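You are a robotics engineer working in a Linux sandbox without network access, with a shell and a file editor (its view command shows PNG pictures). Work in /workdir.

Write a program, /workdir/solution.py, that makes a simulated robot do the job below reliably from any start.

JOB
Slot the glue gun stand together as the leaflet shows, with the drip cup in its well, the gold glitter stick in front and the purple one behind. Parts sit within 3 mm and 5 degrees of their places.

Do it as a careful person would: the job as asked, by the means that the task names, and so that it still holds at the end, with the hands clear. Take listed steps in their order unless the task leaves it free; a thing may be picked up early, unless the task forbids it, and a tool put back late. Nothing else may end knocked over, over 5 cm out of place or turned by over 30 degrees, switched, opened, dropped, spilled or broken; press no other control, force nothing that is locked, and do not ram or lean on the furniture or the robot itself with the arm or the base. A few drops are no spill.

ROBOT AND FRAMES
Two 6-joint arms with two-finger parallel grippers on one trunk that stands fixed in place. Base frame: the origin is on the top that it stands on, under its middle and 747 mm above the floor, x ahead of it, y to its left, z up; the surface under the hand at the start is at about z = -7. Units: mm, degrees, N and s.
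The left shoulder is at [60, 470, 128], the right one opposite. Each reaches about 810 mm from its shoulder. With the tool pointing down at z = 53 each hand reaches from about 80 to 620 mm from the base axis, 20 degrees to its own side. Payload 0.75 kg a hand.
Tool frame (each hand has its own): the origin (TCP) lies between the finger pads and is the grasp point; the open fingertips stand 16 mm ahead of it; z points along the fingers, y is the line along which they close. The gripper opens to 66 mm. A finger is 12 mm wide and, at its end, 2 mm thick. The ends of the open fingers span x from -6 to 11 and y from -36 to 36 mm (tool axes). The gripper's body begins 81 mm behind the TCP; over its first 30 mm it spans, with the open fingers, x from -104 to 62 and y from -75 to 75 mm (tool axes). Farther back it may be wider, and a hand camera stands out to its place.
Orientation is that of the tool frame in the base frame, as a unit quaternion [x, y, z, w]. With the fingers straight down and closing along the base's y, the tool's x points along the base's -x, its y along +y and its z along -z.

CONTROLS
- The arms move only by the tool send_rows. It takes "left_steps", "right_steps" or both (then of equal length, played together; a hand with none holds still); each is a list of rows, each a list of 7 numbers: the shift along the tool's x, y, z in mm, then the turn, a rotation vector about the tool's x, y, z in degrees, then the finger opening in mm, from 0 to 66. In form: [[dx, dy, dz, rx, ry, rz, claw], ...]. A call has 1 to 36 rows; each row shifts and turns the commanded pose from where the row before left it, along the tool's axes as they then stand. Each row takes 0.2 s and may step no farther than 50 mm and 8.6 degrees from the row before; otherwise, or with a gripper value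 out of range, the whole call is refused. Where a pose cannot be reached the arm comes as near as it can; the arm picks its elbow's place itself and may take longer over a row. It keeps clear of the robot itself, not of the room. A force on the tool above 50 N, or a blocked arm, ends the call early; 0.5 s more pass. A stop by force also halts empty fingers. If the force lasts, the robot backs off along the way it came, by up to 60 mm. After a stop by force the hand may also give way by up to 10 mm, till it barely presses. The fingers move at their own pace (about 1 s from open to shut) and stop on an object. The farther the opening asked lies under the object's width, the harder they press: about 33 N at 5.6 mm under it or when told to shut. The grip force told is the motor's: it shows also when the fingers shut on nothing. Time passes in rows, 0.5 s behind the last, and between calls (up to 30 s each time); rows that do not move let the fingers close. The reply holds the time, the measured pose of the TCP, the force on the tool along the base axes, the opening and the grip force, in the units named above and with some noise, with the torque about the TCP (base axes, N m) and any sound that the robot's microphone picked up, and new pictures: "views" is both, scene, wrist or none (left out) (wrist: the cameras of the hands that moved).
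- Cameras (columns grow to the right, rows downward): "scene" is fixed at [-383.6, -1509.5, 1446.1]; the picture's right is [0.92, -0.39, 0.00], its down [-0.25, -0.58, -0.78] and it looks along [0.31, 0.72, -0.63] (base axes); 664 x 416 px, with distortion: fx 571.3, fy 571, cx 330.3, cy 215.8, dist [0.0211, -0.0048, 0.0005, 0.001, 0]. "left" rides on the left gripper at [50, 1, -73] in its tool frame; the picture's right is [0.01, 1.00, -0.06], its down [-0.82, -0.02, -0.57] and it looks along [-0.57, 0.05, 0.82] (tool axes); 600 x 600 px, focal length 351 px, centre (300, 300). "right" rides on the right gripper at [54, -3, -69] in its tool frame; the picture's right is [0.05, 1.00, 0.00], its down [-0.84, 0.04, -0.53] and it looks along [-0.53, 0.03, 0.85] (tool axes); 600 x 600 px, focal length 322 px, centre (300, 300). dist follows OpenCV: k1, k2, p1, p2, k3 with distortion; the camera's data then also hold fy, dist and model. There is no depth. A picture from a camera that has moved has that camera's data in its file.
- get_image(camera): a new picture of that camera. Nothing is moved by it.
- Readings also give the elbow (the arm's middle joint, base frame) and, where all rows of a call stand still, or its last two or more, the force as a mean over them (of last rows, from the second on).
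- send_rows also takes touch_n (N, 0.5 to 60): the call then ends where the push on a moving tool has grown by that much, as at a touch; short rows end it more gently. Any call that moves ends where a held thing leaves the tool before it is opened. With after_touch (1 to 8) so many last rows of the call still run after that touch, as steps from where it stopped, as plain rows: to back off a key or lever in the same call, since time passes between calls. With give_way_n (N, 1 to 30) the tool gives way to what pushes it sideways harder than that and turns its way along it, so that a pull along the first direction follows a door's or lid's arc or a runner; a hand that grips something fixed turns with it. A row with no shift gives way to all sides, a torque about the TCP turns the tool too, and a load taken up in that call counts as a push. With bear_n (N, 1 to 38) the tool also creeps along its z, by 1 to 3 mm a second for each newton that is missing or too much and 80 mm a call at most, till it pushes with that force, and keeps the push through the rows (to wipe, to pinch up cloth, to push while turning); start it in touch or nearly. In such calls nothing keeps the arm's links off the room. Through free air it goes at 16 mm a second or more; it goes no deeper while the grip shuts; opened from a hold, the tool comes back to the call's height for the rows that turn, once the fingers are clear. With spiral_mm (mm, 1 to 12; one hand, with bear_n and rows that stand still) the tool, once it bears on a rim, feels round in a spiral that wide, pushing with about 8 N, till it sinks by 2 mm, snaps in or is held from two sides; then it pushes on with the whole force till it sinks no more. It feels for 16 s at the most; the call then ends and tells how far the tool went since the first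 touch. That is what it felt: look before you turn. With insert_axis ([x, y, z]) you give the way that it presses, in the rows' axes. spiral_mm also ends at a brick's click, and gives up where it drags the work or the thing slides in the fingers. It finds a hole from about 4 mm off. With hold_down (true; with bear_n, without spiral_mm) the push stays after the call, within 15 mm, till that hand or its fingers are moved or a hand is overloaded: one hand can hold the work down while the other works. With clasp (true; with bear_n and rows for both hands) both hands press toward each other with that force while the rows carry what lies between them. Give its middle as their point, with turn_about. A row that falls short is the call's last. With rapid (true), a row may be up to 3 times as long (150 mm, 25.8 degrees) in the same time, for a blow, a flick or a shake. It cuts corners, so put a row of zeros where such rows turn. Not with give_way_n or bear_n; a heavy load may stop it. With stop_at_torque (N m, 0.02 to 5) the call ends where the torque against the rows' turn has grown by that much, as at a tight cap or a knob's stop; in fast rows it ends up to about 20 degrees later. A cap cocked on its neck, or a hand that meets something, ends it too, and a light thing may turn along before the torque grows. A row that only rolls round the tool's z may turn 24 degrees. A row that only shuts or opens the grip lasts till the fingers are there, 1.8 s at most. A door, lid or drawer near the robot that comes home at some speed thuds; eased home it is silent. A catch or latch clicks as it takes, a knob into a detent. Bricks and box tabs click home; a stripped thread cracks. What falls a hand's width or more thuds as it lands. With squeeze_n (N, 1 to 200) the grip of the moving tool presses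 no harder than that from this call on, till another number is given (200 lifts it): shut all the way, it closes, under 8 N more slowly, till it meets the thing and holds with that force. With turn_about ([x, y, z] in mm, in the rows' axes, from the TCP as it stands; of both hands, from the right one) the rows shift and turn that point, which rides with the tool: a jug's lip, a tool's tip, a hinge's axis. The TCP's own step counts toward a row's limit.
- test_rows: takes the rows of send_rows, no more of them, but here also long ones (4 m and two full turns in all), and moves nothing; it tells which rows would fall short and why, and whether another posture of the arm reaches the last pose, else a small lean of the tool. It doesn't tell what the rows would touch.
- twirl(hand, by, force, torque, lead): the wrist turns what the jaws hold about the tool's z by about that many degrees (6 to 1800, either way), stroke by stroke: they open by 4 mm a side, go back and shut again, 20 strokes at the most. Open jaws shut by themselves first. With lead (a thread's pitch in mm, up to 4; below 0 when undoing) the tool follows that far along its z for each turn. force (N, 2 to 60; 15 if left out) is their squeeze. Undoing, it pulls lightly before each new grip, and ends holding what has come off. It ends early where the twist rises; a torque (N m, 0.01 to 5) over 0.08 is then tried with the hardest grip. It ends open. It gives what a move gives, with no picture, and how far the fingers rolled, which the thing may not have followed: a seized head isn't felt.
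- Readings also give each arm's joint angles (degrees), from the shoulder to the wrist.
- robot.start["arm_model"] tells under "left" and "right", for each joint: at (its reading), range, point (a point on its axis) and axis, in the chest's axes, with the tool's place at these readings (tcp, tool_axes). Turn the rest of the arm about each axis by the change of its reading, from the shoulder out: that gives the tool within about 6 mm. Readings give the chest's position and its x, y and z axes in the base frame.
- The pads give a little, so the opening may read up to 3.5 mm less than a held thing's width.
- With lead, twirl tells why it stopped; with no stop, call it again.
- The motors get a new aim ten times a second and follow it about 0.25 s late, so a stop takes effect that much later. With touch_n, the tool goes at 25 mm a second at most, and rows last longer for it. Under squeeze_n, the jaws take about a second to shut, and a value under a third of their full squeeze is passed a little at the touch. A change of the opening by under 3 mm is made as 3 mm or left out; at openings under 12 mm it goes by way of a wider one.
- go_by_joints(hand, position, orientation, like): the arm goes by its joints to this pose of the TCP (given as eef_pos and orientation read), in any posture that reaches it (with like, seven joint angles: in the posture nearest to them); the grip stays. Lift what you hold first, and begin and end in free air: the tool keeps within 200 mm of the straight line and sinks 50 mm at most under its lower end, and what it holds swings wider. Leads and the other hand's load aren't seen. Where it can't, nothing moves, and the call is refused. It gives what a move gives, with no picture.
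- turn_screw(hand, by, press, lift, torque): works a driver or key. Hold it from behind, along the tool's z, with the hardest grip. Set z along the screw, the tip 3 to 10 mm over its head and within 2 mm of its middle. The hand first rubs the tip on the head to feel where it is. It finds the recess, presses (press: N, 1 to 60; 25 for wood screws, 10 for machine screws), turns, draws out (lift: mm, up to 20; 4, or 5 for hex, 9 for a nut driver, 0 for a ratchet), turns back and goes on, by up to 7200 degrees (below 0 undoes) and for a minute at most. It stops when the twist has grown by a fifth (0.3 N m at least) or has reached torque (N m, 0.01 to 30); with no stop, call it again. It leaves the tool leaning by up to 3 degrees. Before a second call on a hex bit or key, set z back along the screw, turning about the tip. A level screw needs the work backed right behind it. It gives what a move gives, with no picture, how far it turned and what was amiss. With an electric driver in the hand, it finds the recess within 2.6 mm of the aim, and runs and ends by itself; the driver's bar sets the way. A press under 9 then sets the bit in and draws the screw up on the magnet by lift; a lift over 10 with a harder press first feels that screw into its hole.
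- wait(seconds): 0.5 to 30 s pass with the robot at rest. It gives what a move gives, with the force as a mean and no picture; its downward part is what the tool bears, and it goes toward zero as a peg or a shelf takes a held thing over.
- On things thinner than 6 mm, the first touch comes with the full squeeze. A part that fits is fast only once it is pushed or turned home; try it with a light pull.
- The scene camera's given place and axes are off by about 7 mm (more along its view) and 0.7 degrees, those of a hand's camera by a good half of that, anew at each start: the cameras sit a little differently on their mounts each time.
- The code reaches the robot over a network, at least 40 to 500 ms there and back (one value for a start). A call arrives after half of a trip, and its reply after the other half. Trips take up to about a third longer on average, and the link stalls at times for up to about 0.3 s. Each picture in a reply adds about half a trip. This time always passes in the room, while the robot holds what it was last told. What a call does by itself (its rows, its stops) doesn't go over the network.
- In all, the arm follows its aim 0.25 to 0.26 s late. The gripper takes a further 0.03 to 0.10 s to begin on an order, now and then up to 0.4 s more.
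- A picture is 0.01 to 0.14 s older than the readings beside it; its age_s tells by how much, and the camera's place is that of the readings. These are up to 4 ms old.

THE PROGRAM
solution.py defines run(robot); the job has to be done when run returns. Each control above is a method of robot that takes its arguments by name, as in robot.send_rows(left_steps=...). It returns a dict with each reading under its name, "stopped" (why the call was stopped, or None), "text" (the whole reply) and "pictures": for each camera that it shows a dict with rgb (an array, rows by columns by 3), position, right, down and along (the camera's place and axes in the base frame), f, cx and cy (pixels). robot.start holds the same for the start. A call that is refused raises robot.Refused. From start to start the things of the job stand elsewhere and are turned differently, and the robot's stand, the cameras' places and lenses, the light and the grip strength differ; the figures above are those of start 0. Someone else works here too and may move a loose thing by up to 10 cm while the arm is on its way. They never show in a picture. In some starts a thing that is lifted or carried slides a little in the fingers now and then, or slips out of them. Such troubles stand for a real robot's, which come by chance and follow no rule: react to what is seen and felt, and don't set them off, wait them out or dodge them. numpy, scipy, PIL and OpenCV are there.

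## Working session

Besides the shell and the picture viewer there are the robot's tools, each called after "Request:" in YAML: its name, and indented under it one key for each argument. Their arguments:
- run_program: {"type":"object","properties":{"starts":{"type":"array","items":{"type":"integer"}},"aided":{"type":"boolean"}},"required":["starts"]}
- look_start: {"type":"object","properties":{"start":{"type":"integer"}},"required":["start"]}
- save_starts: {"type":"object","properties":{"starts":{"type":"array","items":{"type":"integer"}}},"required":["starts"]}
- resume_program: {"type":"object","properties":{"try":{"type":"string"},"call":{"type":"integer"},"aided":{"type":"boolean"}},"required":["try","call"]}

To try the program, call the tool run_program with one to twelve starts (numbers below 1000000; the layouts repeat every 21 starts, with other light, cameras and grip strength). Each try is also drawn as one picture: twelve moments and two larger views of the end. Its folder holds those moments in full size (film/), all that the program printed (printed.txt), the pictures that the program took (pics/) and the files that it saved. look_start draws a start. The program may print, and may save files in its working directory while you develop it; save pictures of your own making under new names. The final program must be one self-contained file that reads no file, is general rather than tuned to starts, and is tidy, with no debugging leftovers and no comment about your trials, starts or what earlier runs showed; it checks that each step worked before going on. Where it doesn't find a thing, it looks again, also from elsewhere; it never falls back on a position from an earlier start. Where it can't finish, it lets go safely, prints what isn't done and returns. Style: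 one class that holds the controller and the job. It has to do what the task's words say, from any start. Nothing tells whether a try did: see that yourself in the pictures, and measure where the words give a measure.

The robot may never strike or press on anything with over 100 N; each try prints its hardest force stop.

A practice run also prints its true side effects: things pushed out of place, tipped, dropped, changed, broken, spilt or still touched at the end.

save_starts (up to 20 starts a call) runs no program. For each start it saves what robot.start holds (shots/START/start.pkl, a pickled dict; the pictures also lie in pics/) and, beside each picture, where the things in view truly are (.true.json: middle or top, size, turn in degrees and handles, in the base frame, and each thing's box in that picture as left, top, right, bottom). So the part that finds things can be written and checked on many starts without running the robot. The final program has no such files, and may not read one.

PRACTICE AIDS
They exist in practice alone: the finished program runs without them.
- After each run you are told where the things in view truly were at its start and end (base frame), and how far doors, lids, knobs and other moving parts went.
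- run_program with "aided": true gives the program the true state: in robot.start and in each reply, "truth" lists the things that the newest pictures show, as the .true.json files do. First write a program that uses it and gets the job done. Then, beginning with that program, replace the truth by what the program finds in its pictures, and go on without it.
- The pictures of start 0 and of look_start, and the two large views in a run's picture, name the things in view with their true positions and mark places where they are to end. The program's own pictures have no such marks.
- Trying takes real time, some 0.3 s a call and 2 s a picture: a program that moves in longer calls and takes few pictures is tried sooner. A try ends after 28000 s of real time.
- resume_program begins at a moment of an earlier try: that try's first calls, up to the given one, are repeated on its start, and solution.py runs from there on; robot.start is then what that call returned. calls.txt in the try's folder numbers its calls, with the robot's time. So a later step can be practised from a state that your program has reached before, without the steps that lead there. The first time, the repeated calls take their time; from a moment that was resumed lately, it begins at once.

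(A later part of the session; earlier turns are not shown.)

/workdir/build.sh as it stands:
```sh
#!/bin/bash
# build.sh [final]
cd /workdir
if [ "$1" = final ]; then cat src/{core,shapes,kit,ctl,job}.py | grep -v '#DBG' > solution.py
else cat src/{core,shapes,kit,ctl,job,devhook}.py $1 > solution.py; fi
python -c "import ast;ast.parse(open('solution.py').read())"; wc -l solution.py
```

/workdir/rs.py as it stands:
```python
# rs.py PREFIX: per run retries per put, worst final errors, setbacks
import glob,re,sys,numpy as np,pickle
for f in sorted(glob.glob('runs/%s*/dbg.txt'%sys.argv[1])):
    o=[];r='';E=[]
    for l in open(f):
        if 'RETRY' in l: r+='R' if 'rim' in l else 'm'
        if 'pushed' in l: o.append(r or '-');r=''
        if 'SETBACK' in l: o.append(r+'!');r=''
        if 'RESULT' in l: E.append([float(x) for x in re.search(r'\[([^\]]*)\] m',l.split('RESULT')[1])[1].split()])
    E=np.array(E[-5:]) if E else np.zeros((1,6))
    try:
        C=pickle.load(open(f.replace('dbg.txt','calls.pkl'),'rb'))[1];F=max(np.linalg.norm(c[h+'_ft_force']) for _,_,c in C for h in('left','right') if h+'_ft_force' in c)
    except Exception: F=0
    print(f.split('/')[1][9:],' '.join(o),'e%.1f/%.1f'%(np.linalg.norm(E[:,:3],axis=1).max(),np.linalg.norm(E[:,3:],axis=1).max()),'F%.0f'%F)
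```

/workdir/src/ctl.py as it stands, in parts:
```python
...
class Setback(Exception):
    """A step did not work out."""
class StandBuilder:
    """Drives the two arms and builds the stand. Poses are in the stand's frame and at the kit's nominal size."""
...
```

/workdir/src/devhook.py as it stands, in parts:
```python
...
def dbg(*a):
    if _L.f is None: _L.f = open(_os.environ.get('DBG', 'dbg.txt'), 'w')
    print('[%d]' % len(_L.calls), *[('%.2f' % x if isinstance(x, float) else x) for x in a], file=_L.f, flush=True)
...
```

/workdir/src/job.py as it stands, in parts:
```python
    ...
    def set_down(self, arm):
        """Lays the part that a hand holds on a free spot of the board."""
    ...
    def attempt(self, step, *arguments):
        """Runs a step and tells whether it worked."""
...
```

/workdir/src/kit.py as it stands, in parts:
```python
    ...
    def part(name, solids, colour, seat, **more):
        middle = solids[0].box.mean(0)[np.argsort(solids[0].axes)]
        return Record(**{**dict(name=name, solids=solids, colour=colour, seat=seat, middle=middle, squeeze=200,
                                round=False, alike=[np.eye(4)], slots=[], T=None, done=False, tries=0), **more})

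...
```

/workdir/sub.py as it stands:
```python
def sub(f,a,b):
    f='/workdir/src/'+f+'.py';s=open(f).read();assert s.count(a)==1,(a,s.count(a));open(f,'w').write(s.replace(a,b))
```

Request:
run_program:
  starts: [6317,8401,8403,8405,8407,8409,8411,8412,8414,8416]
  aided: true

```text
start 6317: the program ran to its end; ended at 359 s after 256 calls; force stops 0; side effects: none; picture: runs/020_start6317/film.png
truly, at the start (base frame, mm): stand side middle [281.0, 86.0, 52.0], turned -92.0 degrees; stand side middle [361.0, 83.0, 52.0], turned -92.0 degrees; nozzle rest middle [289.0, -310.0, 35.0], turned 178.0 degrees; barrel rest middle [286.0, -381.0, 38.0], turned 178.0 degrees; drip cup middle [445.0, -108.0, 20.0], turned 90.0 degrees; gold glitter stick middle [416.0, -311.0, 59.0], turned -29.0 degrees; purple glitter stick middle [414.0, -357.0, 59.0], turned -80.0 degrees; yellow t-shirt middle [298.0, 425.0, 34.0], its own corners (two of the hem, then the upper outer ends) [[237.0, 403.0, 1.0], [290.0, 448.0, 1.0], [404.0, 410.0, 1.0], [321.0, 385.0, 0.0]], the middle of its top edge [313.0, 403.0, 76.0], 17% lying open; stand base middle [315.0, -132.0, 16.0], turned -92.0 degrees; glue gun stand project board middle [352.0, -134.0, 12.0], turned -92.0 degrees
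truly, at the end (base frame, mm): stand side middle [294.0, -150.0, 54.0], turned -92.0 degrees; stand side middle [336.0, -152.0, 54.0], turned -92.0 degrees; nozzle rest middle [316.0, -122.0, 64.0], turned 177.0 degrees; barrel rest middle [314.0, -177.0, 85.0], turned 177.0 degrees; drip cup middle [319.0, -72.0, 25.0], turned 83.0 degrees; gold glitter stick middle [285.0, -211.0, 60.0], turned 30.0 degrees; purple glitter stick middle [341.0, -213.0, 60.0], turned 39.0 degrees; stand base middle [316.0, -132.0, 16.0], turned -92.0 degrees; glue gun stand project board middle [352.0, -134.0, 12.0], turned -92.0 degrees; yellow t-shirt middle [298.0, 425.0, 34.0], its own corners (two of the hem, then the upper outer ends) [[237.0, 403.0, 1.0], [290.0, 448.0, 1.0], [404.0, 410.0, 1.0], [321.0, 385.0, 0.0]], the middle of its top edge [313.0, 403.0, 76.0], 17% lying open; glue gun stand leaflet middle [625.0, -144.0, 132.0], turned -92.0 degrees

start 8401: the program ran to its end; ended at 401 s after 275 calls; force stops 0; side effects: none; picture: runs/020_start8401/film.png
truly, at the start (base frame, mm): stand side middle [295.0, 179.0, 47.0], turned -93.0 degrees; stand side middle [375.0, 175.0, 47.0], turned -93.0 degrees; nozzle rest middle [297.0, -219.0, 30.0], turned 177.0 degrees; barrel rest middle [293.0, -290.0, 33.0], turned 177.0 degrees; drip cup middle [421.0, 81.0, 15.0], turned 19.0 degrees; gold glitter stick middle [425.0, -222.0, 53.0], turned -97.0 degrees; purple glitter stick middle [422.0, -268.0, 53.0], turned 164.0 degrees; stand base middle [325.0, -41.0, 11.0], turned -93.0 degrees; glue gun stand project board middle [363.0, -43.0, 7.0], turned -93.0 degrees; glue gun stand leaflet middle [622.0, -99.0, 126.0], turned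 -93.0 degrees; brush pot middle [111.0, 279.0, 41.0], turned -34.0 degrees; grey-potted succulent middle [681.0, 249.0, 46.0], turned 44.0 degrees
truly, at the end (base frame, mm): stand side middle [304.0, -57.0, 49.0], turned -93.0 degrees; stand side middle [346.0, -59.0, 49.0], turned -93.0 degrees; nozzle rest middle [326.0, -30.0, 58.0], turned 177.0 degrees; barrel rest middle [324.0, -85.0, 80.0], turned 177.0 degrees; drip cup middle [330.0, 21.0, 19.0], turned 10.0 degrees; gold glitter stick middle [293.0, -118.0, 54.0], turned -38.0 degrees; purple glitter stick middle [350.0, -121.0, 54.0], turned -106.0 degrees; brush pot middle [111.0, 279.0, 41.0], turned -34.0 degrees; stand base middle [326.0, -39.0, 11.0], turned -93.0 degrees; glue gun stand project board middle [363.0, -43.0, 7.0], turned -93.0 degrees; yellow t-shirt middle [317.0, 517.0, 29.0], its own corners (two of the hem, then the upper outer ends) [[256.0, 495.0, -5.0], [309.0, 540.0, -5.0], [422.0, 500.0, -5.0], [339.0, 476.0, -5.0]], the middle of its top edge [332.0, 494.0, 70.0], 17% lying open; glue gun stand leaflet middle [622.0, -99.0, 126.0], turned -93.0 degrees; grey-potted succulent middle [681.0, 249.0, 46.0], turned 44.0 degrees

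start 8403: the program ran to its end; ended at 406 s after 270 calls; force stops 0; side effects: none; picture: runs/020_start8403/film.png
truly, at the start (base frame, mm): stand side middle [261.0, 224.0, 51.0], turned -89.0 degrees; stand side middle [345.0, 225.0, 51.0], turned -89.0 degrees; nozzle rest middle [292.0, -191.0, 33.0], turned -179.0 degrees; barrel rest middle [293.0, -265.0, 36.0], turned -179.0 degrees; drip cup middle [410.0, 118.0, 17.0], turned -132.0 degrees; gold glitter stick middle [425.0, -185.0, 57.0], turned -119.0 degrees; purple glitter stick middle [426.0, -233.0, 57.0], turned 131.0 degrees; stand base middle [309.0, -3.0, 13.0], turned -89.0 degrees; glue gun stand project board middle [348.0, -2.0, 8.0], turned -89.0 degrees; glue gun stand leaflet middle [618.0, 36.0, 128.0], turned -89.0 degrees
truly, at the end (base frame, mm): stand side middle [288.0, -24.0, 53.0], turned -89.0 degrees; stand side middle [331.0, -23.0, 53.0], turned -89.0 degrees; nozzle rest middle [309.0, 7.0, 62.0], turned -179.0 degrees; barrel rest middle [310.0, -51.0, 85.0], turned -179.0 degrees; drip cup middle [309.0, 60.0, 22.0], turned 133.0 degrees; gold glitter stick middle [281.0, -88.0, 58.0], turned -59.0 degrees; purple glitter stick middle [340.0, -87.0, 58.0], turned -139.0 degrees; stand base middle [309.0, -3.0, 13.0], turned -89.0 degrees; yellow t-shirt middle [265.0, 553.0, 30.0], its own corners (two of the hem, then the upper outer ends) [[205.0, 527.0, -4.0], [255.0, 575.0, -4.0], [371.0, 543.0, -3.0], [289.0, 514.0, -4.0]], the middle of its top edge [281.0, 531.0, 72.0], 17% lying open; glue gun stand project board middle [348.0, -2.0, 8.0], turned -89.0 degrees; glue gun stand leaflet middle [618.0, 36.0, 128.0], turned -89.0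 degrees
the drip cup is not where it was

start 8405: the program ran to its end; ended at 438 s after 284 calls; force stops 0; side effects: none; picture: runs/020_start8405/film.png
truly, at the start (base frame, mm): stand side middle [271.0, 205.0, 48.0], turned -88.0 degrees; stand side middle [354.0, 207.0, 48.0], turned -88.0 degrees; nozzle rest middle [309.0, -201.0, 30.0], turned 2.0 degrees; barrel rest middle [312.0, -273.0, 33.0], turned 2.0 degrees; drip cup middle [414.0, 173.0, 15.0], turned 0.0 degrees; gold glitter stick middle [440.0, -193.0, 54.0], turned 37.0 degrees; purple glitter stick middle [441.0, -239.0, 54.0], turned -136.0 degrees; stand base middle [322.0, -16.0, 11.0], turned -88.0 degrees; glue gun stand project board middle [361.0, -15.0, 6.0], turned -88.0 degrees; glue gun stand leaflet middle [633.0, -8.0, 126.0], turned -87.0 degrees; brush pot middle [619.0, -331.0, 41.0], turned -60.0 degrees; white-potted succulent middle [621.0, 326.0, 46.0], turned 75.0 degrees
truly, at the end (base frame, mm): stand side middle [302.0, -37.0, 49.0], turned -88.0 degrees; stand side middle [345.0, -35.0, 49.0], turned -88.0 degrees; nozzle rest middle [323.0, -7.0, 59.0], turned 2.0 degrees; barrel rest middle [324.0, -63.0, 81.0], turned 2.0 degrees; drip cup middle [321.0, 46.0, 19.0], turned 0.0 degrees; gold glitter stick middle [297.0, -99.0, 55.0], turned 97.0 degrees; purple glitter stick middle [355.0, -98.0, 55.0], turned -15.0 degrees; stand base middle [323.0, -17.0, 11.0], turned -88.0 degrees; glue gun stand project board middle [361.0, -15.0, 6.0], turned -88.0 degrees; yellow t-shirt middle [267.0, 538.0, 28.0], its own corners (two of the hem, then the upper outer ends) [[208.0, 512.0, -5.0], [257.0, 560.0, -5.0], [373.0,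 531.0, -5.0], [292.0, 500.0, -6.0]], the middle of its top edge [283.0, 517.0, 70.0], 17% lying open; brush pot middle [619.0, -331.0, 41.0], turned -60.0 degrees; white-potted succulent middle [621.0, 326.0, 46.0], turned 75.0 degrees; glue gun stand leaflet middle [633.0, -8.0, 126.0], turned -87.0 degrees; clear tub middle [521.0, 593.0, 59.0], turned 170.0 degrees

start 8407: the program ran to its end; ended at 387 s after 267 calls; force stops 0; side effects: none; picture: runs/020_start8407/film.png
truly, at the start (base frame, mm): stand side middle [301.0, 180.0, 47.0], turned -94.0 degrees; stand side middle [383.0, 174.0, 47.0], turned -94.0 degrees; nozzle rest middle [288.0, -319.0, 25.0], turned -180.0 degrees; barrel rest middle [296.0, -227.0, 32.0], turned 176.0 degrees; drip cup middle [459.0, 44.0, 14.0], turned 140.0 degrees; gold glitter stick middle [427.0, -233.0, 53.0], turned -11.0 degrees; purple glitter stick middle [423.0, -279.0, 53.0], turned -159.0 degrees; stand base middle [329.0, -45.0, 10.0], turned -94.0 degrees; glue gun stand project board middle [367.0, -48.0, 6.0], turned -94.0 degrees; glue gun stand leaflet middle [638.0, -94.0, 125.0], turned -94.0 degrees
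truly, at the end (base frame, mm): stand side middle [307.0, -63.0, 49.0], turned -94.0 degrees; stand side middle [350.0, -66.0, 49.0], turned -94.0 degrees; nozzle rest middle [330.0, -35.0, 58.0], turned 176.0 degrees; barrel rest middle [327.0, -92.0, 81.0], turned 176.0 degrees; drip cup middle [334.0, 16.0, 19.0], turned 59.0 degrees; gold glitter stick middle [295.0, -126.0, 54.0], turned 49.0 degrees; purple glitter stick middle [353.0, -130.0, 54.0], turned -39.0 degrees; stand base middle [329.0, -45.0, 10.0], turned -94.0 degrees; yellow t-shirt middle [331.0, 512.0, 27.0], its own corners (two of the hem, then the upper outer ends) [[270.0, 492.0, -6.0], [323.0, 535.0, -6.0], [436.0, 494.0, -6.0], [353.0, 471.0, -7.0]], the middle of its top edge [345.0, 489.0, 69.0], 17% lying open; glue gun stand project board middle [367.0, -48.0, 6.0], turned -94.0 degrees; glue gun stand leaflet middle [638.0, -94.0, 125.0], turned -94.0 degrees; cactus middle [669.0, 387.0, 73.0], turned -92.0 degrees

start 8409: the program ran to its end; ended at 439 s after 255 calls; force stops 0; side effects: none; picture: runs/020_start8409/film.png
truly, at the start (base frame, mm): stand side middle [304.0, 177.0, 43.0], turned -93.0 degrees; stand side middle [384.0, 172.0, 43.0], turned -93.0 degrees; nozzle rest middle [301.0, -242.0, 22.0], turned -179.0 degrees; barrel rest middle [299.0, -290.0, 29.0], turned 177.0 degrees; drip cup middle [461.0, 37.0, 11.0], turned -83.0 degrees; gold glitter stick middle [431.0, -224.0, 50.0], turned -158.0 degrees; purple glitter stick middle [428.0, -269.0, 50.0], turned 61.0 degrees; stand base middle [333.0, -42.0, 7.0], turned -93.0 degrees; glue gun stand project board middle [371.0, -44.0, 3.0], turned -93.0 degrees; glue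 gun stand leaflet middle [641.0, -9.0, 123.0], turned -95.0 degrees; cactus middle [96.0, 278.0, 71.0], turned -102.0 degrees; grey-potted succulent middle [635.0, -475.0, 43.0], turned -32.0 degrees
truly, at the end (base frame, mm): stand side middle [312.0, -60.0, 45.0], turned -93.0 degrees; stand side middle [354.0, -62.0, 45.0], turned -93.0 degrees; nozzle rest middle [335.0, -33.0, 54.0], turned 177.0 degrees; barrel rest middle [332.0, -87.0, 76.0], turned 177.0 degrees; drip cup middle [337.0, 18.0, 16.0], turned -143.0 degrees; gold glitter stick middle [301.0, -121.0, 51.0], turned -97.0 degrees; purple glitter stick middle [358.0, -123.0, 51.0], turned 151.0 degrees; cactus middle [96.0, 278.0, 71.0], turned -102.0 degrees; stand base middle [334.0, -42.0, 7.0], turned -93.0 degrees; glue gun stand project board middle [371.0, -44.0, 3.0], turned -93.0 degrees; yellow t-shirt middle [329.0, 515.0, 25.0], its own corners (two of the hem, then the upper outer ends) [[268.0, 494.0, -8.0], [321.0, 538.0, -8.0], [434.0, 498.0, -8.0], [351.0, 475.0, -9.0]], the middle of its top edge [343.0, 493.0, 67.0], 17% lying open; glue gun stand leaflet middle [641.0, -9.0, 123.0], turned -95.0 degrees

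start 8411: the program ran to its end; ended at 367 s after 270 calls; force stops 0; side effects: none; picture: runs/020_start8411/film.png
truly, at the start (base frame, mm): stand side middle [264.0, 181.0, 48.0], turned -89.0 degrees; stand side middle [345.0, 182.0, 48.0], turned -89.0 degrees; nozzle rest middle [286.0, -269.0, 27.0], turned 179.0 degrees; barrel rest middle [294.0, -219.0, 34.0], turned -179.0 degrees; drip cup middle [439.0, -34.0, 16.0], turned -4.0 degrees; gold glitter stick middle [423.0, -214.0, 55.0], turned -7.0 degrees; purple glitter stick middle [423.0, -260.0, 55.0], turned -163.0 degrees; stand base middle [310.0, -38.0, 12.0], turned -89.0 degrees; glue gun stand project board middle [349.0, -37.0, 8.0], turned -89.0 degrees; glue gun stand leaflet middle [621.0, -33.0, 128.0], turned -89.0 degrees
truly, at the end (base frame, mm): stand side middle [290.0, -58.0, 50.0], turned -89.0 degrees; stand side middle [332.0, -58.0, 50.0], turned -89.0 degrees; nozzle rest middle [310.0, -30.0, 60.0], turned -179.0 degrees; barrel rest middle [311.0, -85.0, 82.0], turned -180.0 degrees; drip cup middle [310.0, 22.0, 21.0], turned 66.0 degrees; gold glitter stick middle [283.0, -120.0, 56.0], turned 52.0 degrees; purple glitter stick middle [340.0, -120.0, 56.0], turned -73.0 degrees; stand base middle [310.0, -39.0, 12.0], turned -89.0 degrees; glue gun stand project board middle [349.0, -37.0, 8.0], turned -89.0 degrees; yellow t-shirt middle [265.0, 518.0, 30.0], its own corners (two of the hem, then the upper outer ends) [[205.0, 492.0, -4.0], [255.0, 540.0, -4.0], [371.0, 508.0, -4.0], [290.0, 479.0, -4.0]], the middle of its top edge [281.0, 496.0, 72.0], 17% lying open; clear tub middle [541.0, 515.0, 61.0], turned -137.0 degrees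; glue gun stand leaflet middle [621.0, -33.0, 128.0], turned -89.0 degrees

start 8412: the program ran to its end; ended at 413 s after 268 calls; force stops 0; side effects: none; picture: runs/020_start8412/film.png
truly, at the start (base frame, mm): stand side middle [271.0, 178.0, 45.0], turned -94.0 degrees; stand side middle [350.0, 172.0, 45.0], turned -94.0 degrees; nozzle rest middle [261.0, -282.0, 28.0], turned 176.0 degrees; barrel rest middle [266.0, -212.0, 31.0], turned 176.0 degrees; drip cup middle [395.0, 19.0, 13.0], turned 3.0 degrees; gold glitter stick middle [391.0, -218.0, 51.0], turned 111.0 degrees; purple glitter stick middle [388.0, -262.0, 51.0], turned 179.0 degrees; stand base middle [298.0, -38.0, 10.0], turned -94.0 degrees; glue gun stand project board middle [334.0, -41.0, 5.0], turned -94.0 degrees; glue gun stand leaflet middle [606.0, -60.0, 126.0], turned -94.0 degrees; brush pot middle [587.0, -470.0, 40.0], turned -88.0 degrees
truly, at the end (base frame, mm): stand side middle [276.0, -56.0, 47.0], turned -94.0 degrees; stand side middle [317.0, -59.0, 47.0], turned -94.0 degrees; nozzle rest middle [299.0, -30.0, 56.0], turned 176.0 degrees; barrel rest middle [295.0, -83.0, 77.0], turned 176.0 degrees; drip cup middle [302.0, 20.0, 18.0], turned -87.0 degrees; gold glitter stick middle [265.0, -115.0, 52.0], turned 172.0 degrees; purple glitter stick middle [321.0, -119.0, 52.0], turned -91.0 degrees; stand base middle [298.0, -39.0, 10.0], turned -94.0 degrees; glue gun stand project board middle [334.0, -41.0, 5.0], turned -94.0 degrees; yellow t-shirt middle [299.0, 520.0, 28.0], its own corners (two of the hem, then the upper outer ends) [[237.0, 499.0, -6.0], [291.0, 543.0, -6.0], [404.0, 501.0, -6.0], [320.0, 479.0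, -6.0]], the middle of its top edge [313.0, 497.0, 70.0], 17% lying open; grey-potted succulent middle [518.0, 519.0, 45.0], turned 105.0 degrees; brush pot middle [587.0, -470.0, 40.0], turned -88.0 degrees; glue gun stand leaflet middle [606.0, -60.0, 126.0], turned -94.0 degrees

start 8414: the program ran to its end; ended at 408 s after 274 calls; force stops 0; side effects: none; picture: runs/020_start8414/film.png
truly, at the start (base frame, mm): stand side middle [280.0, 104.0, 53.0], turned -93.0 degrees; stand side middle [363.0, 100.0, 53.0], turned -93.0 degrees; nozzle rest middle [285.0, -305.0, 35.0], turned -3.0 degrees; barrel rest middle [281.0, -378.0, 38.0], turned -3.0 degrees; drip cup middle [436.0, 49.0, 20.0], turned -56.0 degrees; gold glitter stick middle [416.0, -308.0, 60.0], turned 79.0 degrees; purple glitter stick middle [414.0, -354.0, 60.0], turned 140.0 degrees; yellow t-shirt middle [303.0, 436.0, 33.0], its own corners (two of the hem, then the upper outer ends) [[242.0, 414.0, 0.0], [295.0, 459.0, 0.0], [409.0, 420.0, 0.0], [326.0, 396.0, -1.0]], the middle of its top edge [318.0, 413.0, 75.0], 17% lying open; stand base middle [313.0, -122.0, 16.0], turned -93.0 degrees; glue gun stand project board middle [352.0, -123.0, 11.0], turned -93.0 degrees; glue gun stand leaflet middle [624.0, -137.0, 131.0], turned -93.0 degrees
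truly, at the end (base frame, mm): stand side middle [291.0, -140.0, 55.0], turned -93.0 degrees; stand side middle [334.0, -142.0, 55.0], turned -93.0 degrees; nozzle rest middle [315.0, -111.0, 64.0], turned -3.0 degrees; barrel rest middle [311.0, -168.0, 87.0], turned -3.0 degrees; drip cup middle [318.0, -59.0, 25.0], turned 6.0 degrees; gold glitter stick middle [281.0, -203.0, 61.0], turned 137.0 degrees; purple glitter stick middle [340.0, -205.0, 61.0], turned -100.0 degrees; stand base middle [314.0, -121.0, 16.0], turned -93.0 degrees; yellow t-shirt middle [303.0, 436.0, 33.0], its own corners (two of the hem, then the upper outer ends) [[242.0, 414.0, 0.0], [295.0, 459.0, 0.0], [409.0, 420.0, 0.0], [326.0, 396.0, -1.0]], the middle of its top edge [318.0, 413.0, 75.0], 17% lying open; glue gun stand project board middle [352.0, -123.0, 11.0], turned -93.0 degrees; glue gun stand leaflet middle [624.0, -137.0, 131.0], turned -93.0 degrees
the drip cup is not where it was

start 8416: the program ran to its end; ended at 443 s after 248 calls; force stops 0; side effects: none; picture: runs/020_start8416/film.png
truly, at the start (base frame, mm): stand side middle [262.0, 196.0, 49.0], turned -88.0 degrees; stand side middle [347.0, 199.0, 49.0], turned -88.0 degrees; nozzle rest middle [303.0, -296.0, 31.0], turned -178.0 degrees; barrel rest middle [300.0, -221.0, 34.0], turned -178.0 degrees; drip cup middle [427.0, 78.0, 15.0], turned -131.0 degrees; gold glitter stick middle [434.0, -213.0, 56.0], turned -151.0 degrees; purple glitter stick middle [436.0, -261.0, 56.0], turned -7.0 degrees; stand base middle [314.0, -31.0, 11.0], turned -88.0 degrees; glue gun stand project board middle [354.0, -30.0, 6.0], turned -88.0 degrees; glue gun stand leaflet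 middle [624.0, -7.0, 126.0], turned -87.0 degrees; grey-potted succulent middle [670.0, -389.0, 45.0], turned 143.0 degrees
truly, at the end (base frame, mm): stand side middle [294.0, -52.0, 51.0], turned -88.0 degrees; stand side middle [337.0, -50.0, 51.0], turned -88.0 degrees; nozzle rest middle [314.0, -21.0, 61.0], turned -178.0 degrees; barrel rest middle [316.0, -79.0, 84.0], turned -178.0 degrees; drip cup middle [313.0, 33.0, 20.0], turned -137.0 degrees; gold glitter stick middle [288.0, -117.0, 57.0], turned -90.0 degrees; purple glitter stick middle [347.0, -115.0, 57.0], turned 112.0 degrees; stand base middle [315.0, -31.0, 11.0], turned -88.0 degrees; yellow t-shirt middle [261.0, 524.0, 28.0], its own corners (two of the hem, then the upper outer ends) [[202.0, 497.0, -6.0], [251.0, 546.0, -6.0], [367.0, 516.0, -6.0], [286.0, 485.0, -6.0]], the middle of its top edge [277.0, 502.0, 70.0], 17% lying open; glue gun stand project board middle [354.0, -30.0, 6.0], turned -88.0 degrees; grey-potted succulent middle [670.0, -389.0, 45.0], turned 143.0 degrees; glue gun stand leaflet middle [624.0, -7.0, 126.0], turned -87.0 degrees
```

```bash
cd /workdir && rm -rf old/src_020 && cp -r src old/src_020 && python rs.py 020 | cut -c1-220; grep -h -B3 'SETBACK' runs/020_*/dbg.txt | cut -c1-150
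```

```text
6317 - - mm - - - - e1.3/0.9 F20
8401 - RR - m - m m e1.4/0.5 F23
8403 - m m - ! - - - e1.0/0.8 F21
8405 mRm mRR - m - - - e0.9/0.7 F23
8407 - mR m - m - - e1.0/0.5 F20
8409 - - mm - - - - e0.9/0.4 F21
8411 - R m - m - m e0.9/0.3 F20
8412 R - mmm - - - m e1.0/0.5 F19
8414 - - - m ! m - - e1.3/0.4 F22
8416 - - m - - - - e1.0/0.6 F20
[157] look #47 left k0.989 board [-0.11 -0.38 -0.04]
[157]    confirm drip cup m0.07 n139 c0.00 [-116.33  105.75  -17.89] [ 0.07 -0.46 18.08] False
[157]    take step [ 1.06  0.99  0.06 -0.02  0.01  0.  ]
[157] SETBACK the drip cup is not where it was
--
[153] look #47 left k0.973 board [ 0.18 -0.31  0.03]
[153]    confirm drip cup m0.03 n140 c0.00 [-182.26  116.85  -17.76] [ 0.06 -0.21 90.  ] False
[153]    take step [ 0.28  0.61  0.02 -0.    0.    0.  ]
[153] SETBACK the drip cup is not where it was
```

View /workdir/runs/020_start6317/film.png

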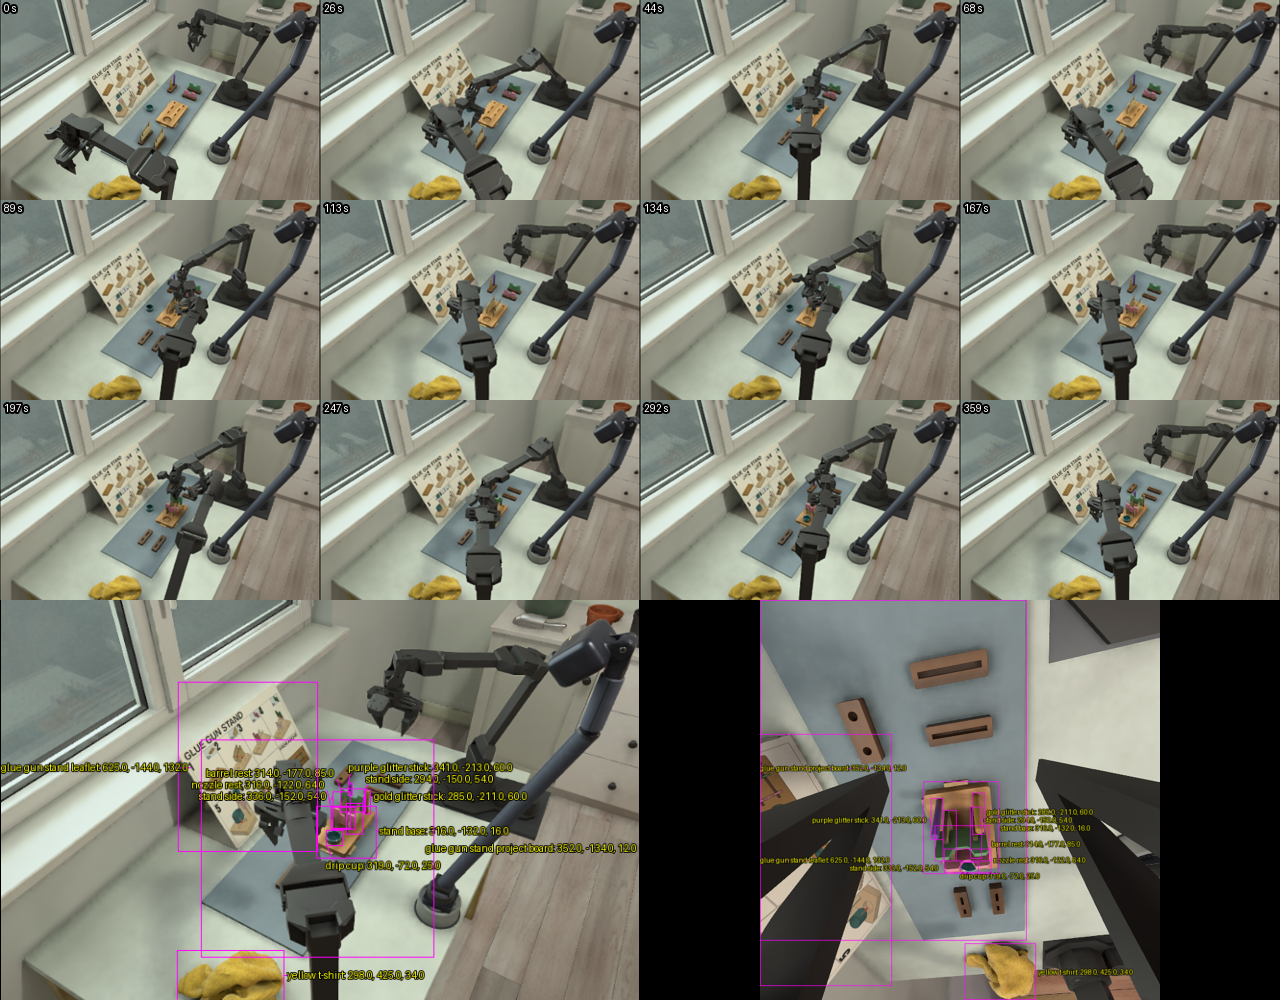

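```bash
cd /workdir && cat > e_.py <<'E'
from sub import sub
sub('job','except (Setback, self.robot.Refused, np.linalg.LinAlgError) as setback:','except (Setback, self.robot.Refused, ValueError) as setback:')
E
python e_.py && python -c "import numpy as np; print(issubclass(np.linalg.LinAlgError, ValueError))" && cat > exp/e5.py <<'E'

_build = StandBuilder.build
def _set_downs(self):
    put, done = self.put, []
    def hesitant(arm):
        if arm.part.name in done or arm.part.name not in ('back side', 'barrel rest', 'drip cup', 'gold stick'): return put(arm)
        done.append(arm.part.name)
        dbg('SETDOWN', arm.part.name)
        self.attempt(self.clear_hands)
        self.set_down(arm)
        dbg('SETDOWN end')
        raise Setback('set down')
    self.put = hesitant
    _build(self)
StandBuilder.build = _set_downs
E
./build.sh exp/e5.py
```

```text
True
1488 solution.py
```

Request:
run_program:
  starts: [8400,8404,8413,8419]
  aided: true

```text
start 8400: the program ran to its end; ended at 681 s after 457 calls; force stops 0; side effects: none; picture: runs/021_start8400/film.png
truly, at the start (base frame, mm): stand side middle [261.0, 202.0, 48.0], turned -91.0 degrees; stand side middle [345.0, 201.0, 48.0], turned -91.0 degrees; nozzle rest middle [279.0, -291.0, 30.0], turned 179.0 degrees; barrel rest middle [280.0, -217.0, 33.0], turned 179.0 degrees; drip cup middle [422.0, 93.0, 15.0], turned 24.0 degrees; gold glitter stick middle [415.0, -214.0, 55.0], turned -83.0 degrees; purple glitter stick middle [414.0, -262.0, 55.0], turned -146.0 degrees; stand base middle [303.0, -28.0, 11.0], turned -91.0 degrees; glue gun stand project board middle [342.0, -28.0, 6.0], turned -91.0 degrees; glue gun stand leaflet middle [615.0, -32.0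, 125.0], turned -91.0 degrees; grey-potted succulent middle [614.0, -491.0, 45.0], turned -154.0 degrees; brush pot middle [654.0, 320.0, 40.0], turned 122.0 degrees
truly, at the end (base frame, mm): stand side middle [283.0, -49.0, 50.0], turned -91.0 degrees; stand side middle [327.0, -50.0, 50.0], turned -91.0 degrees; nozzle rest middle [305.0, -20.0, 60.0], turned 179.0 degrees; barrel rest middle [304.0, -77.0, 83.0], turned 179.0 degrees; drip cup middle [306.0, 34.0, 20.0], turned 16.0 degrees; gold glitter stick middle [274.0, -113.0, 56.0], turned -20.0 degrees; purple glitter stick middle [334.0, -115.0, 56.0], turned -57.0 degrees; stand base middle [305.0, -29.0, 11.0], turned -91.0 degrees; yellow t-shirt middle [274.0, 529.0, 28.0], its own corners (two of the hem, then the upper outer ends) [[213.0, 505.0, -6.0], [264.0, 552.0, -6.0], [379.0, 517.0, -6.0], [297.0, 489.0, -6.0]], the middle of its top edge [289.0, 507.0, 69.0], 17% lying open; glue gun stand project board middle [344.0, -29.0, 6.0], turned -91.0 degrees; brush pot middle [654.0, 320.0, 40.0], turned 122.0 degrees; cactus middle [558.0, 533.0, 73.0], turned 58.0 degrees; grey-potted succulent middle [614.0, -491.0, 45.0], turned -154.0 degrees; glue gun stand leaflet middle [615.0, -32.0, 125.0], turned -91.0 degrees
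set down
set down
set down
set down

start 8404: the program ran to its end; ended at 765 s after 445 calls; force stops 0; side effects: none; picture: runs/021_start8404/film.png
truly, at the start (base frame, mm): stand side middle [290.0, 162.0, 47.0], turned -94.0 degrees; stand side middle [374.0, 156.0, 47.0], turned -94.0 degrees; nozzle rest middle [286.0, -254.0, 29.0], turned -4.0 degrees; barrel rest middle [281.0, -328.0, 32.0], turned -4.0 degrees; drip cup middle [428.0, -16.0, 13.0], turned 178.0 degrees; gold glitter stick middle [420.0, -259.0, 53.0], turned -151.0 degrees; purple glitter stick middle [416.0, -307.0, 53.0], turned -138.0 degrees; stand base middle [319.0, -68.0, 9.0], turned -94.0 degrees; glue gun stand project board middle [358.0, -71.0, 4.0], turned -94.0 degrees; glue gun stand leaflet middle [628.0, -73.0, 124.0], turned -94.0 degrees
truly, at the end (base frame, mm): stand side middle [296.0, -86.0, 48.0], turned -94.0 degrees; stand side middle [340.0, -89.0, 48.0], turned -94.0 degrees; nozzle rest middle [320.0, -58.0, 58.0], turned -4.0 degrees; barrel rest middle [316.0, -115.0, 81.0], turned -4.0 degrees; drip cup middle [324.0, -5.0, 18.0], turned -146.0 degrees; gold glitter stick middle [284.0, -150.0, 54.0], turned -91.0 degrees; purple glitter stick middle [343.0, -154.0, 54.0], turned -18.0 degrees; stand base middle [319.0, -67.0, 9.0], turned -94.0 degrees; yellow t-shirt middle [321.0, 489.0, 26.0], its own corners (two of the hem, then the upper outer ends) [[259.0, 469.0, -8.0], [313.0, 513.0, -8.0], [426.0, 471.0, -7.0], [342.0, 449.0, -8.0]], the middle of its top edge [335.0, 467.0, 68.0], 17% lying open; glue gun stand project board middle [358.0, -71.0, 4.0], turned -94.0 degrees; glue gun stand leaflet middle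 [628.0, -73.0, 124.0], turned -94.0 degrees; clear tub middle [626.0, 498.0, 57.0], turned -43.0 degrees
set down
set down
set down
set down

start 8413: the program ran to its end; ended at 630 s after 415 calls; force stops 0; side effects: none; picture: runs/021_start8413/film.png
truly, at the start (base frame, mm): stand side middle [282.0, 80.0, 46.0], turned -90.0 degrees; stand side middle [362.0, 80.0, 46.0], turned -90.0 degrees; nozzle rest middle [302.0, -362.0, 25.0], turned -180.0 degrees; barrel rest middle [307.0, -313.0, 32.0], turned -180.0 degrees; drip cup middle [426.0, 25.0, 14.0], turned -12.0 degrees; gold glitter stick middle [433.0, -309.0, 52.0], turned -117.0 degrees; purple glitter stick middle [434.0, -354.0, 52.0], turned 26.0 degrees; yellow t-shirt middle [285.0, 421.0, 28.0], its own corners (two of the hem, then the upper outer ends) [[225.0, 396.0, -5.0], [275.0, 443.0, -5.0], [391.0, 410.0, -5.0], [309.0, 382.0, -6.0]], the middle of its top edge [301.0, 399.0, 70.0], 17% lying open; stand base middle [325.0, -135.0, 10.0], turned -90.0 degrees; glue gun stand project board middle [363.0, -135.0, 6.0], turned -90.0 degrees; glue gun stand leaflet middle [632.0, -125.0, 126.0], turned -89.0 degrees
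truly, at the end (base frame, mm): stand side middle [306.0, -155.0, 48.0], turned -90.0 degrees; stand side middle [347.0, -155.0, 48.0], turned -90.0 degrees; nozzle rest middle [326.0, -127.0, 57.0], turned -180.0 degrees; barrel rest middle [327.0, -181.0, 79.0], turned -180.0 degrees; drip cup middle [327.0, -75.0, 19.0], turned -12.0 degrees; gold glitter stick middle [299.0, -216.0, 53.0], turned -59.0 degrees; purple glitter stick middle [355.0, -216.0, 53.0], turned 146.0 degrees; stand base middle [326.0, -136.0, 10.0], turned -90.0 degrees; glue gun stand project board middle [363.0, -135.0, 6.0], turned -90.0 degrees; yellow t-shirt middle [285.0, 421.0, 28.0], its own corners (two of the hem, then the upper outer ends) [[225.0, 396.0, -5.0], [275.0, 443.0, -5.0], [391.0, 410.0, -5.0], [309.0, 382.0, -6.0]], the middle of its top edge [301.0, 399.0, 70.0], 17% lying open; glue gun stand leaflet middle [632.0, -125.0, 126.0], turned -89.0 degrees
set down
set down
set down
set down

start 8419: the program ran to its end; ended at 733 s after 422 calls; force stops 0; side effects: none; picture: runs/021_start8419/film.png
truly, at the start (base frame, mm): stand side middle [270.0, 81.0, 45.0], turned -87.0 degrees; stand side middle [352.0, 85.0, 45.0], turned -87.0 degrees; nozzle rest middle [323.0, -392.0, 27.0], turned -177.0 degrees; barrel rest middle [315.0, -349.0, 26.0], turned -160.0 degrees; drip cup middle [440.0, -95.0, 12.0], turned -55.0 degrees; gold glitter stick middle [448.0, -309.0, 51.0], turned 163.0 degrees; purple glitter stick middle [450.0, -354.0, 51.0], turned 125.0 degrees; cactus middle [511.0, 436.0, 71.0], turned 50.0 degrees; yellow t-shirt middle [256.0, 416.0, 26.0], its own corners (two of the hem, then the upper outer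 ends) [[198.0, 388.0, -8.0], [245.0, 438.0, -8.0], [362.0, 411.0, -8.0], [282.0, 378.0, -8.0]], the middle of its top edge [273.0, 395.0, 68.0], 17% lying open; white-potted succulent middle [626.0, 308.0, 43.0], turned 56.0 degrees; cactus middle [676.0, -441.0, 71.0], turned -9.0 degrees; stand base middle [327.0, -137.0, 8.0], turned -87.0 degrees; glue gun stand project board middle [365.0, -135.0, 4.0], turned -87.0 degrees
truly, at the end (base frame, mm): stand side middle [309.0, -158.0, 46.0], turned -87.0 degrees; stand side middle [351.0, -155.0, 46.0], turned -87.0 degrees; nozzle rest middle [328.0, -127.0, 56.0], turned -177.0 degrees; barrel rest middle [331.0, -183.0, 78.0], turned -177.0 degrees; drip cup middle [325.0, -76.0, 17.0], turned 112.0 degrees; gold glitter stick middle [305.0, -220.0, 52.0], turned -136.0 degrees; purple glitter stick middle [362.0, -217.0, 52.0], turned -115.0 degrees; stand base middle [328.0, -137.0, 8.0], turned -87.0 degrees; glue gun stand project board middle [365.0, -135.0, 4.0], turned -87.0 degrees; yellow t-shirt middle [256.0, 416.0, 26.0], its own corners (two of the hem, then the upper outer ends) [[198.0, 388.0, -8.0], [245.0, 438.0, -8.0], [362.0, 411.0, -8.0], [282.0, 378.0, -8.0]], the middle of its top edge [273.0, 395.0, 68.0], 17% lying open; cactus middle [511.0, 436.0, 71.0], turned 50.0 degrees; cactus middle [676.0, -441.0, 71.0], turned -9.0 degrees; white-potted succulent middle [626.0, 308.0, 43.0], turned 56.0 degrees; glue gun stand leaflet middle [630.0, -105.0, 123.0], turned -87.0 degrees
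set down
set down
set down
set down
```

```bash
cd /workdir && for d in runs/021_*; do echo $d; grep -B1 'SETDOWN end' $d/dbg.txt | grep creep | sed -E 's/trail \[[^]]*\]//' | cut -c1-120; done
./build.sh final; awk 'length>120' solution.py; grep -n -i 'dbg\|pickle\|open(\|truth\|TODO' solution.py; python -m pyflakes solution.py 2>&1 | head; python - <<'E'
import re,ast
s=open('/workdir/solution.py').read();t=ast.parse(s)
names=[n.name for n in ast.walk(t) if isinstance(n,(ast.FunctionDef,ast.ClassDef))]+[x.id for n in t.body if isinstance(n,ast.Assign) for x in n.targets if isinstance(x,ast.Name)]
print('unused:',[n for n in names if len(re.findall(r'\b'+n+r'\b',s))<2])
E
grep -n '#' solution.py | cut -c1-150
```

```text
runs/021_start8400
[36]   creep z -24.7 miss [-3.53 -0.69 -6.91 -0.44  0.22  0.55]  F [-6.9  4.2 29.5]
[210]   creep z -23.0 miss [ 1.18  1.69 -4.65 -0.08 -0.24  0.23]  F [ 1.3  1.3 12.4]
[303]   creep z -24.0 miss [-3.05 -3.12 -5.37 -0.75  0.28 -0.02]  F [ 0.2  0.9 17.2]
[371]   creep z -11.0 miss [-2.48 -1.77 -3.08 -0.3  -0.41  0.75]  F [2.2 2.3 3. ]
runs/021_start8404
[37]   creep z -24.7 miss [-1.91 -1.   -6.4  -0.23  0.19  0.08]  F [-5.5  3.4 18.1]
[213]   creep z -23.0 miss [-0.03  0.41 -5.85 -0.07 -0.06  0.11]  F [ 2.1  2.1 13.3]
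[287]   creep z -24.0 miss [ 1.88 -1.57 -6.43 -0.06 -0.65 -0.05]  F [ 7.6  6.7 12.4]
[361]   creep z -23.0 miss [ 1.14 -3.41 -6.34 -0.53 -0.56  0.18]  F [ 6.3  7.  14.2]
runs/021_start8413
[37]   creep z -24.7 miss [ 4.58 -0.09 -5.53 -0.2  -0.49 -0.14]  F [ 2.   0.9 13.3]
[178]   creep z -23.0 miss [ 1.51 -1.28 -4.91 -0.24 -0.06 -0.03]  F [-3.2 -1.  18. ]
[254]   creep z -24.0 miss [-0.12 -2.77 -5.47  0.02  0.55  0.  ]  F [-1.7  3.4 13.2]
[331]   creep z -23.0 miss [ 1.14 -4.49 -5.95 -0.3  -0.58  0.14]  F [ 2.4  5.5 12.9]
runs/021_start8419
[37]   creep z -24.7 miss [ 3.43  0.63 -7.06 -0.34 -0.8   0.3 ]  F [0.5 0.5 9.1]
[197]   creep z -23.0 miss [ 0.83 -0.55 -4.95 -0.21  0.07  0.36]  F [-3.5 -0.4 21.5]
[269]   creep z -24.0 miss [-0.08 -1.12 -3.72 -0.14  0.05 -0.13]  F [-3.1  1.8 18.3]
[339]   creep z -23.0 miss [ 0.09 -2.29 -4.63  0.11 -0.08  0.13]  F [ 3.2  7.2 12.6]
1421 solution.py
python3.13: No module named pyflakes
unused: ['__init__']
18:BLACK = 0.025  # light level under which contrast is mostly grain
21:# ---------------------------------------------------------------- poses (4 x 4, mm)
69:# ---------------------------------------------------------------- shapes
140:# ---------------------------------------------------------------- fitting shapes to pictures
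335:# ---------------------------------------------------------------- the arms
387:# The kit at its nominal size. The stand's frame has its origin in the middle of the base's top,
388:# x from the well to the sticks' holes, y from the front to the back.
407:TRUNK = np.array([[70, y, z] for y in range(-380, 381, 20) for z in range(0, 200, 20)])  # in the robot's frame
408:PAD = np.array([3.0, 0, 11])  # the middle of the pads' ends in the tool frame
431:# Hues beside the board's own, as (log red / green, log yellow / blue).
527:JOINTS = [0, 1, 3, 4, 5, 6]  # the readings' third joint is fixed
528:PLAY = np.array([0.12, 0.7, 0.25, 0.15, 0.15, 0.15])  # degrees by which friction holds each joint back
545:        # What the pictures calibrate: the base's x, y, turn and z, the kit's size, the board's x, y and turn,
546:        # and for each arm the offsets of its joints, of its foot and of its camera.
547:        # The first guess is only that the board lies crosswise in front of the robot.
577:    # ------------------------------------------------------------ readings and calibration
588:            near, rates = forward(arm, told)  # the pose's reading refines the rounded angles
682:    # ------------------------------------------------------------ moving
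691:                shift, spin = np.round(step[:3, 3], 1), np.round(turn_of(step), 2)  # as fine as the robot takes them
775:    # ------------------------------------------------------------ seeing
929:    # ------------------------------------------------------------ finding the parts
941:        likely = own & bare & ~(beyond & ((own & beyond).sum() > 0.2 * beyond.sum() + 4000))  # not a like table top
942:        if part.colour == "wood":  # the sides differ from the base and the racks only by being paler
1042:    # ------------------------------------------------------------ planning the grips
1084:        graze = 5 if abs(where[2, 2]) < 0.8 else 0  # a part that lies is taken with the fingertips on what is under it
1173:    # ------------------------------------------------------------ taking a part
1251:        for height in range(49, -6, -6):  # by feel, as the part may have shifted in the hand
1256:    # ------------------------------------------------------------ putting a part in its seat
1345:    # ------------------------------------------------------------ the job
```

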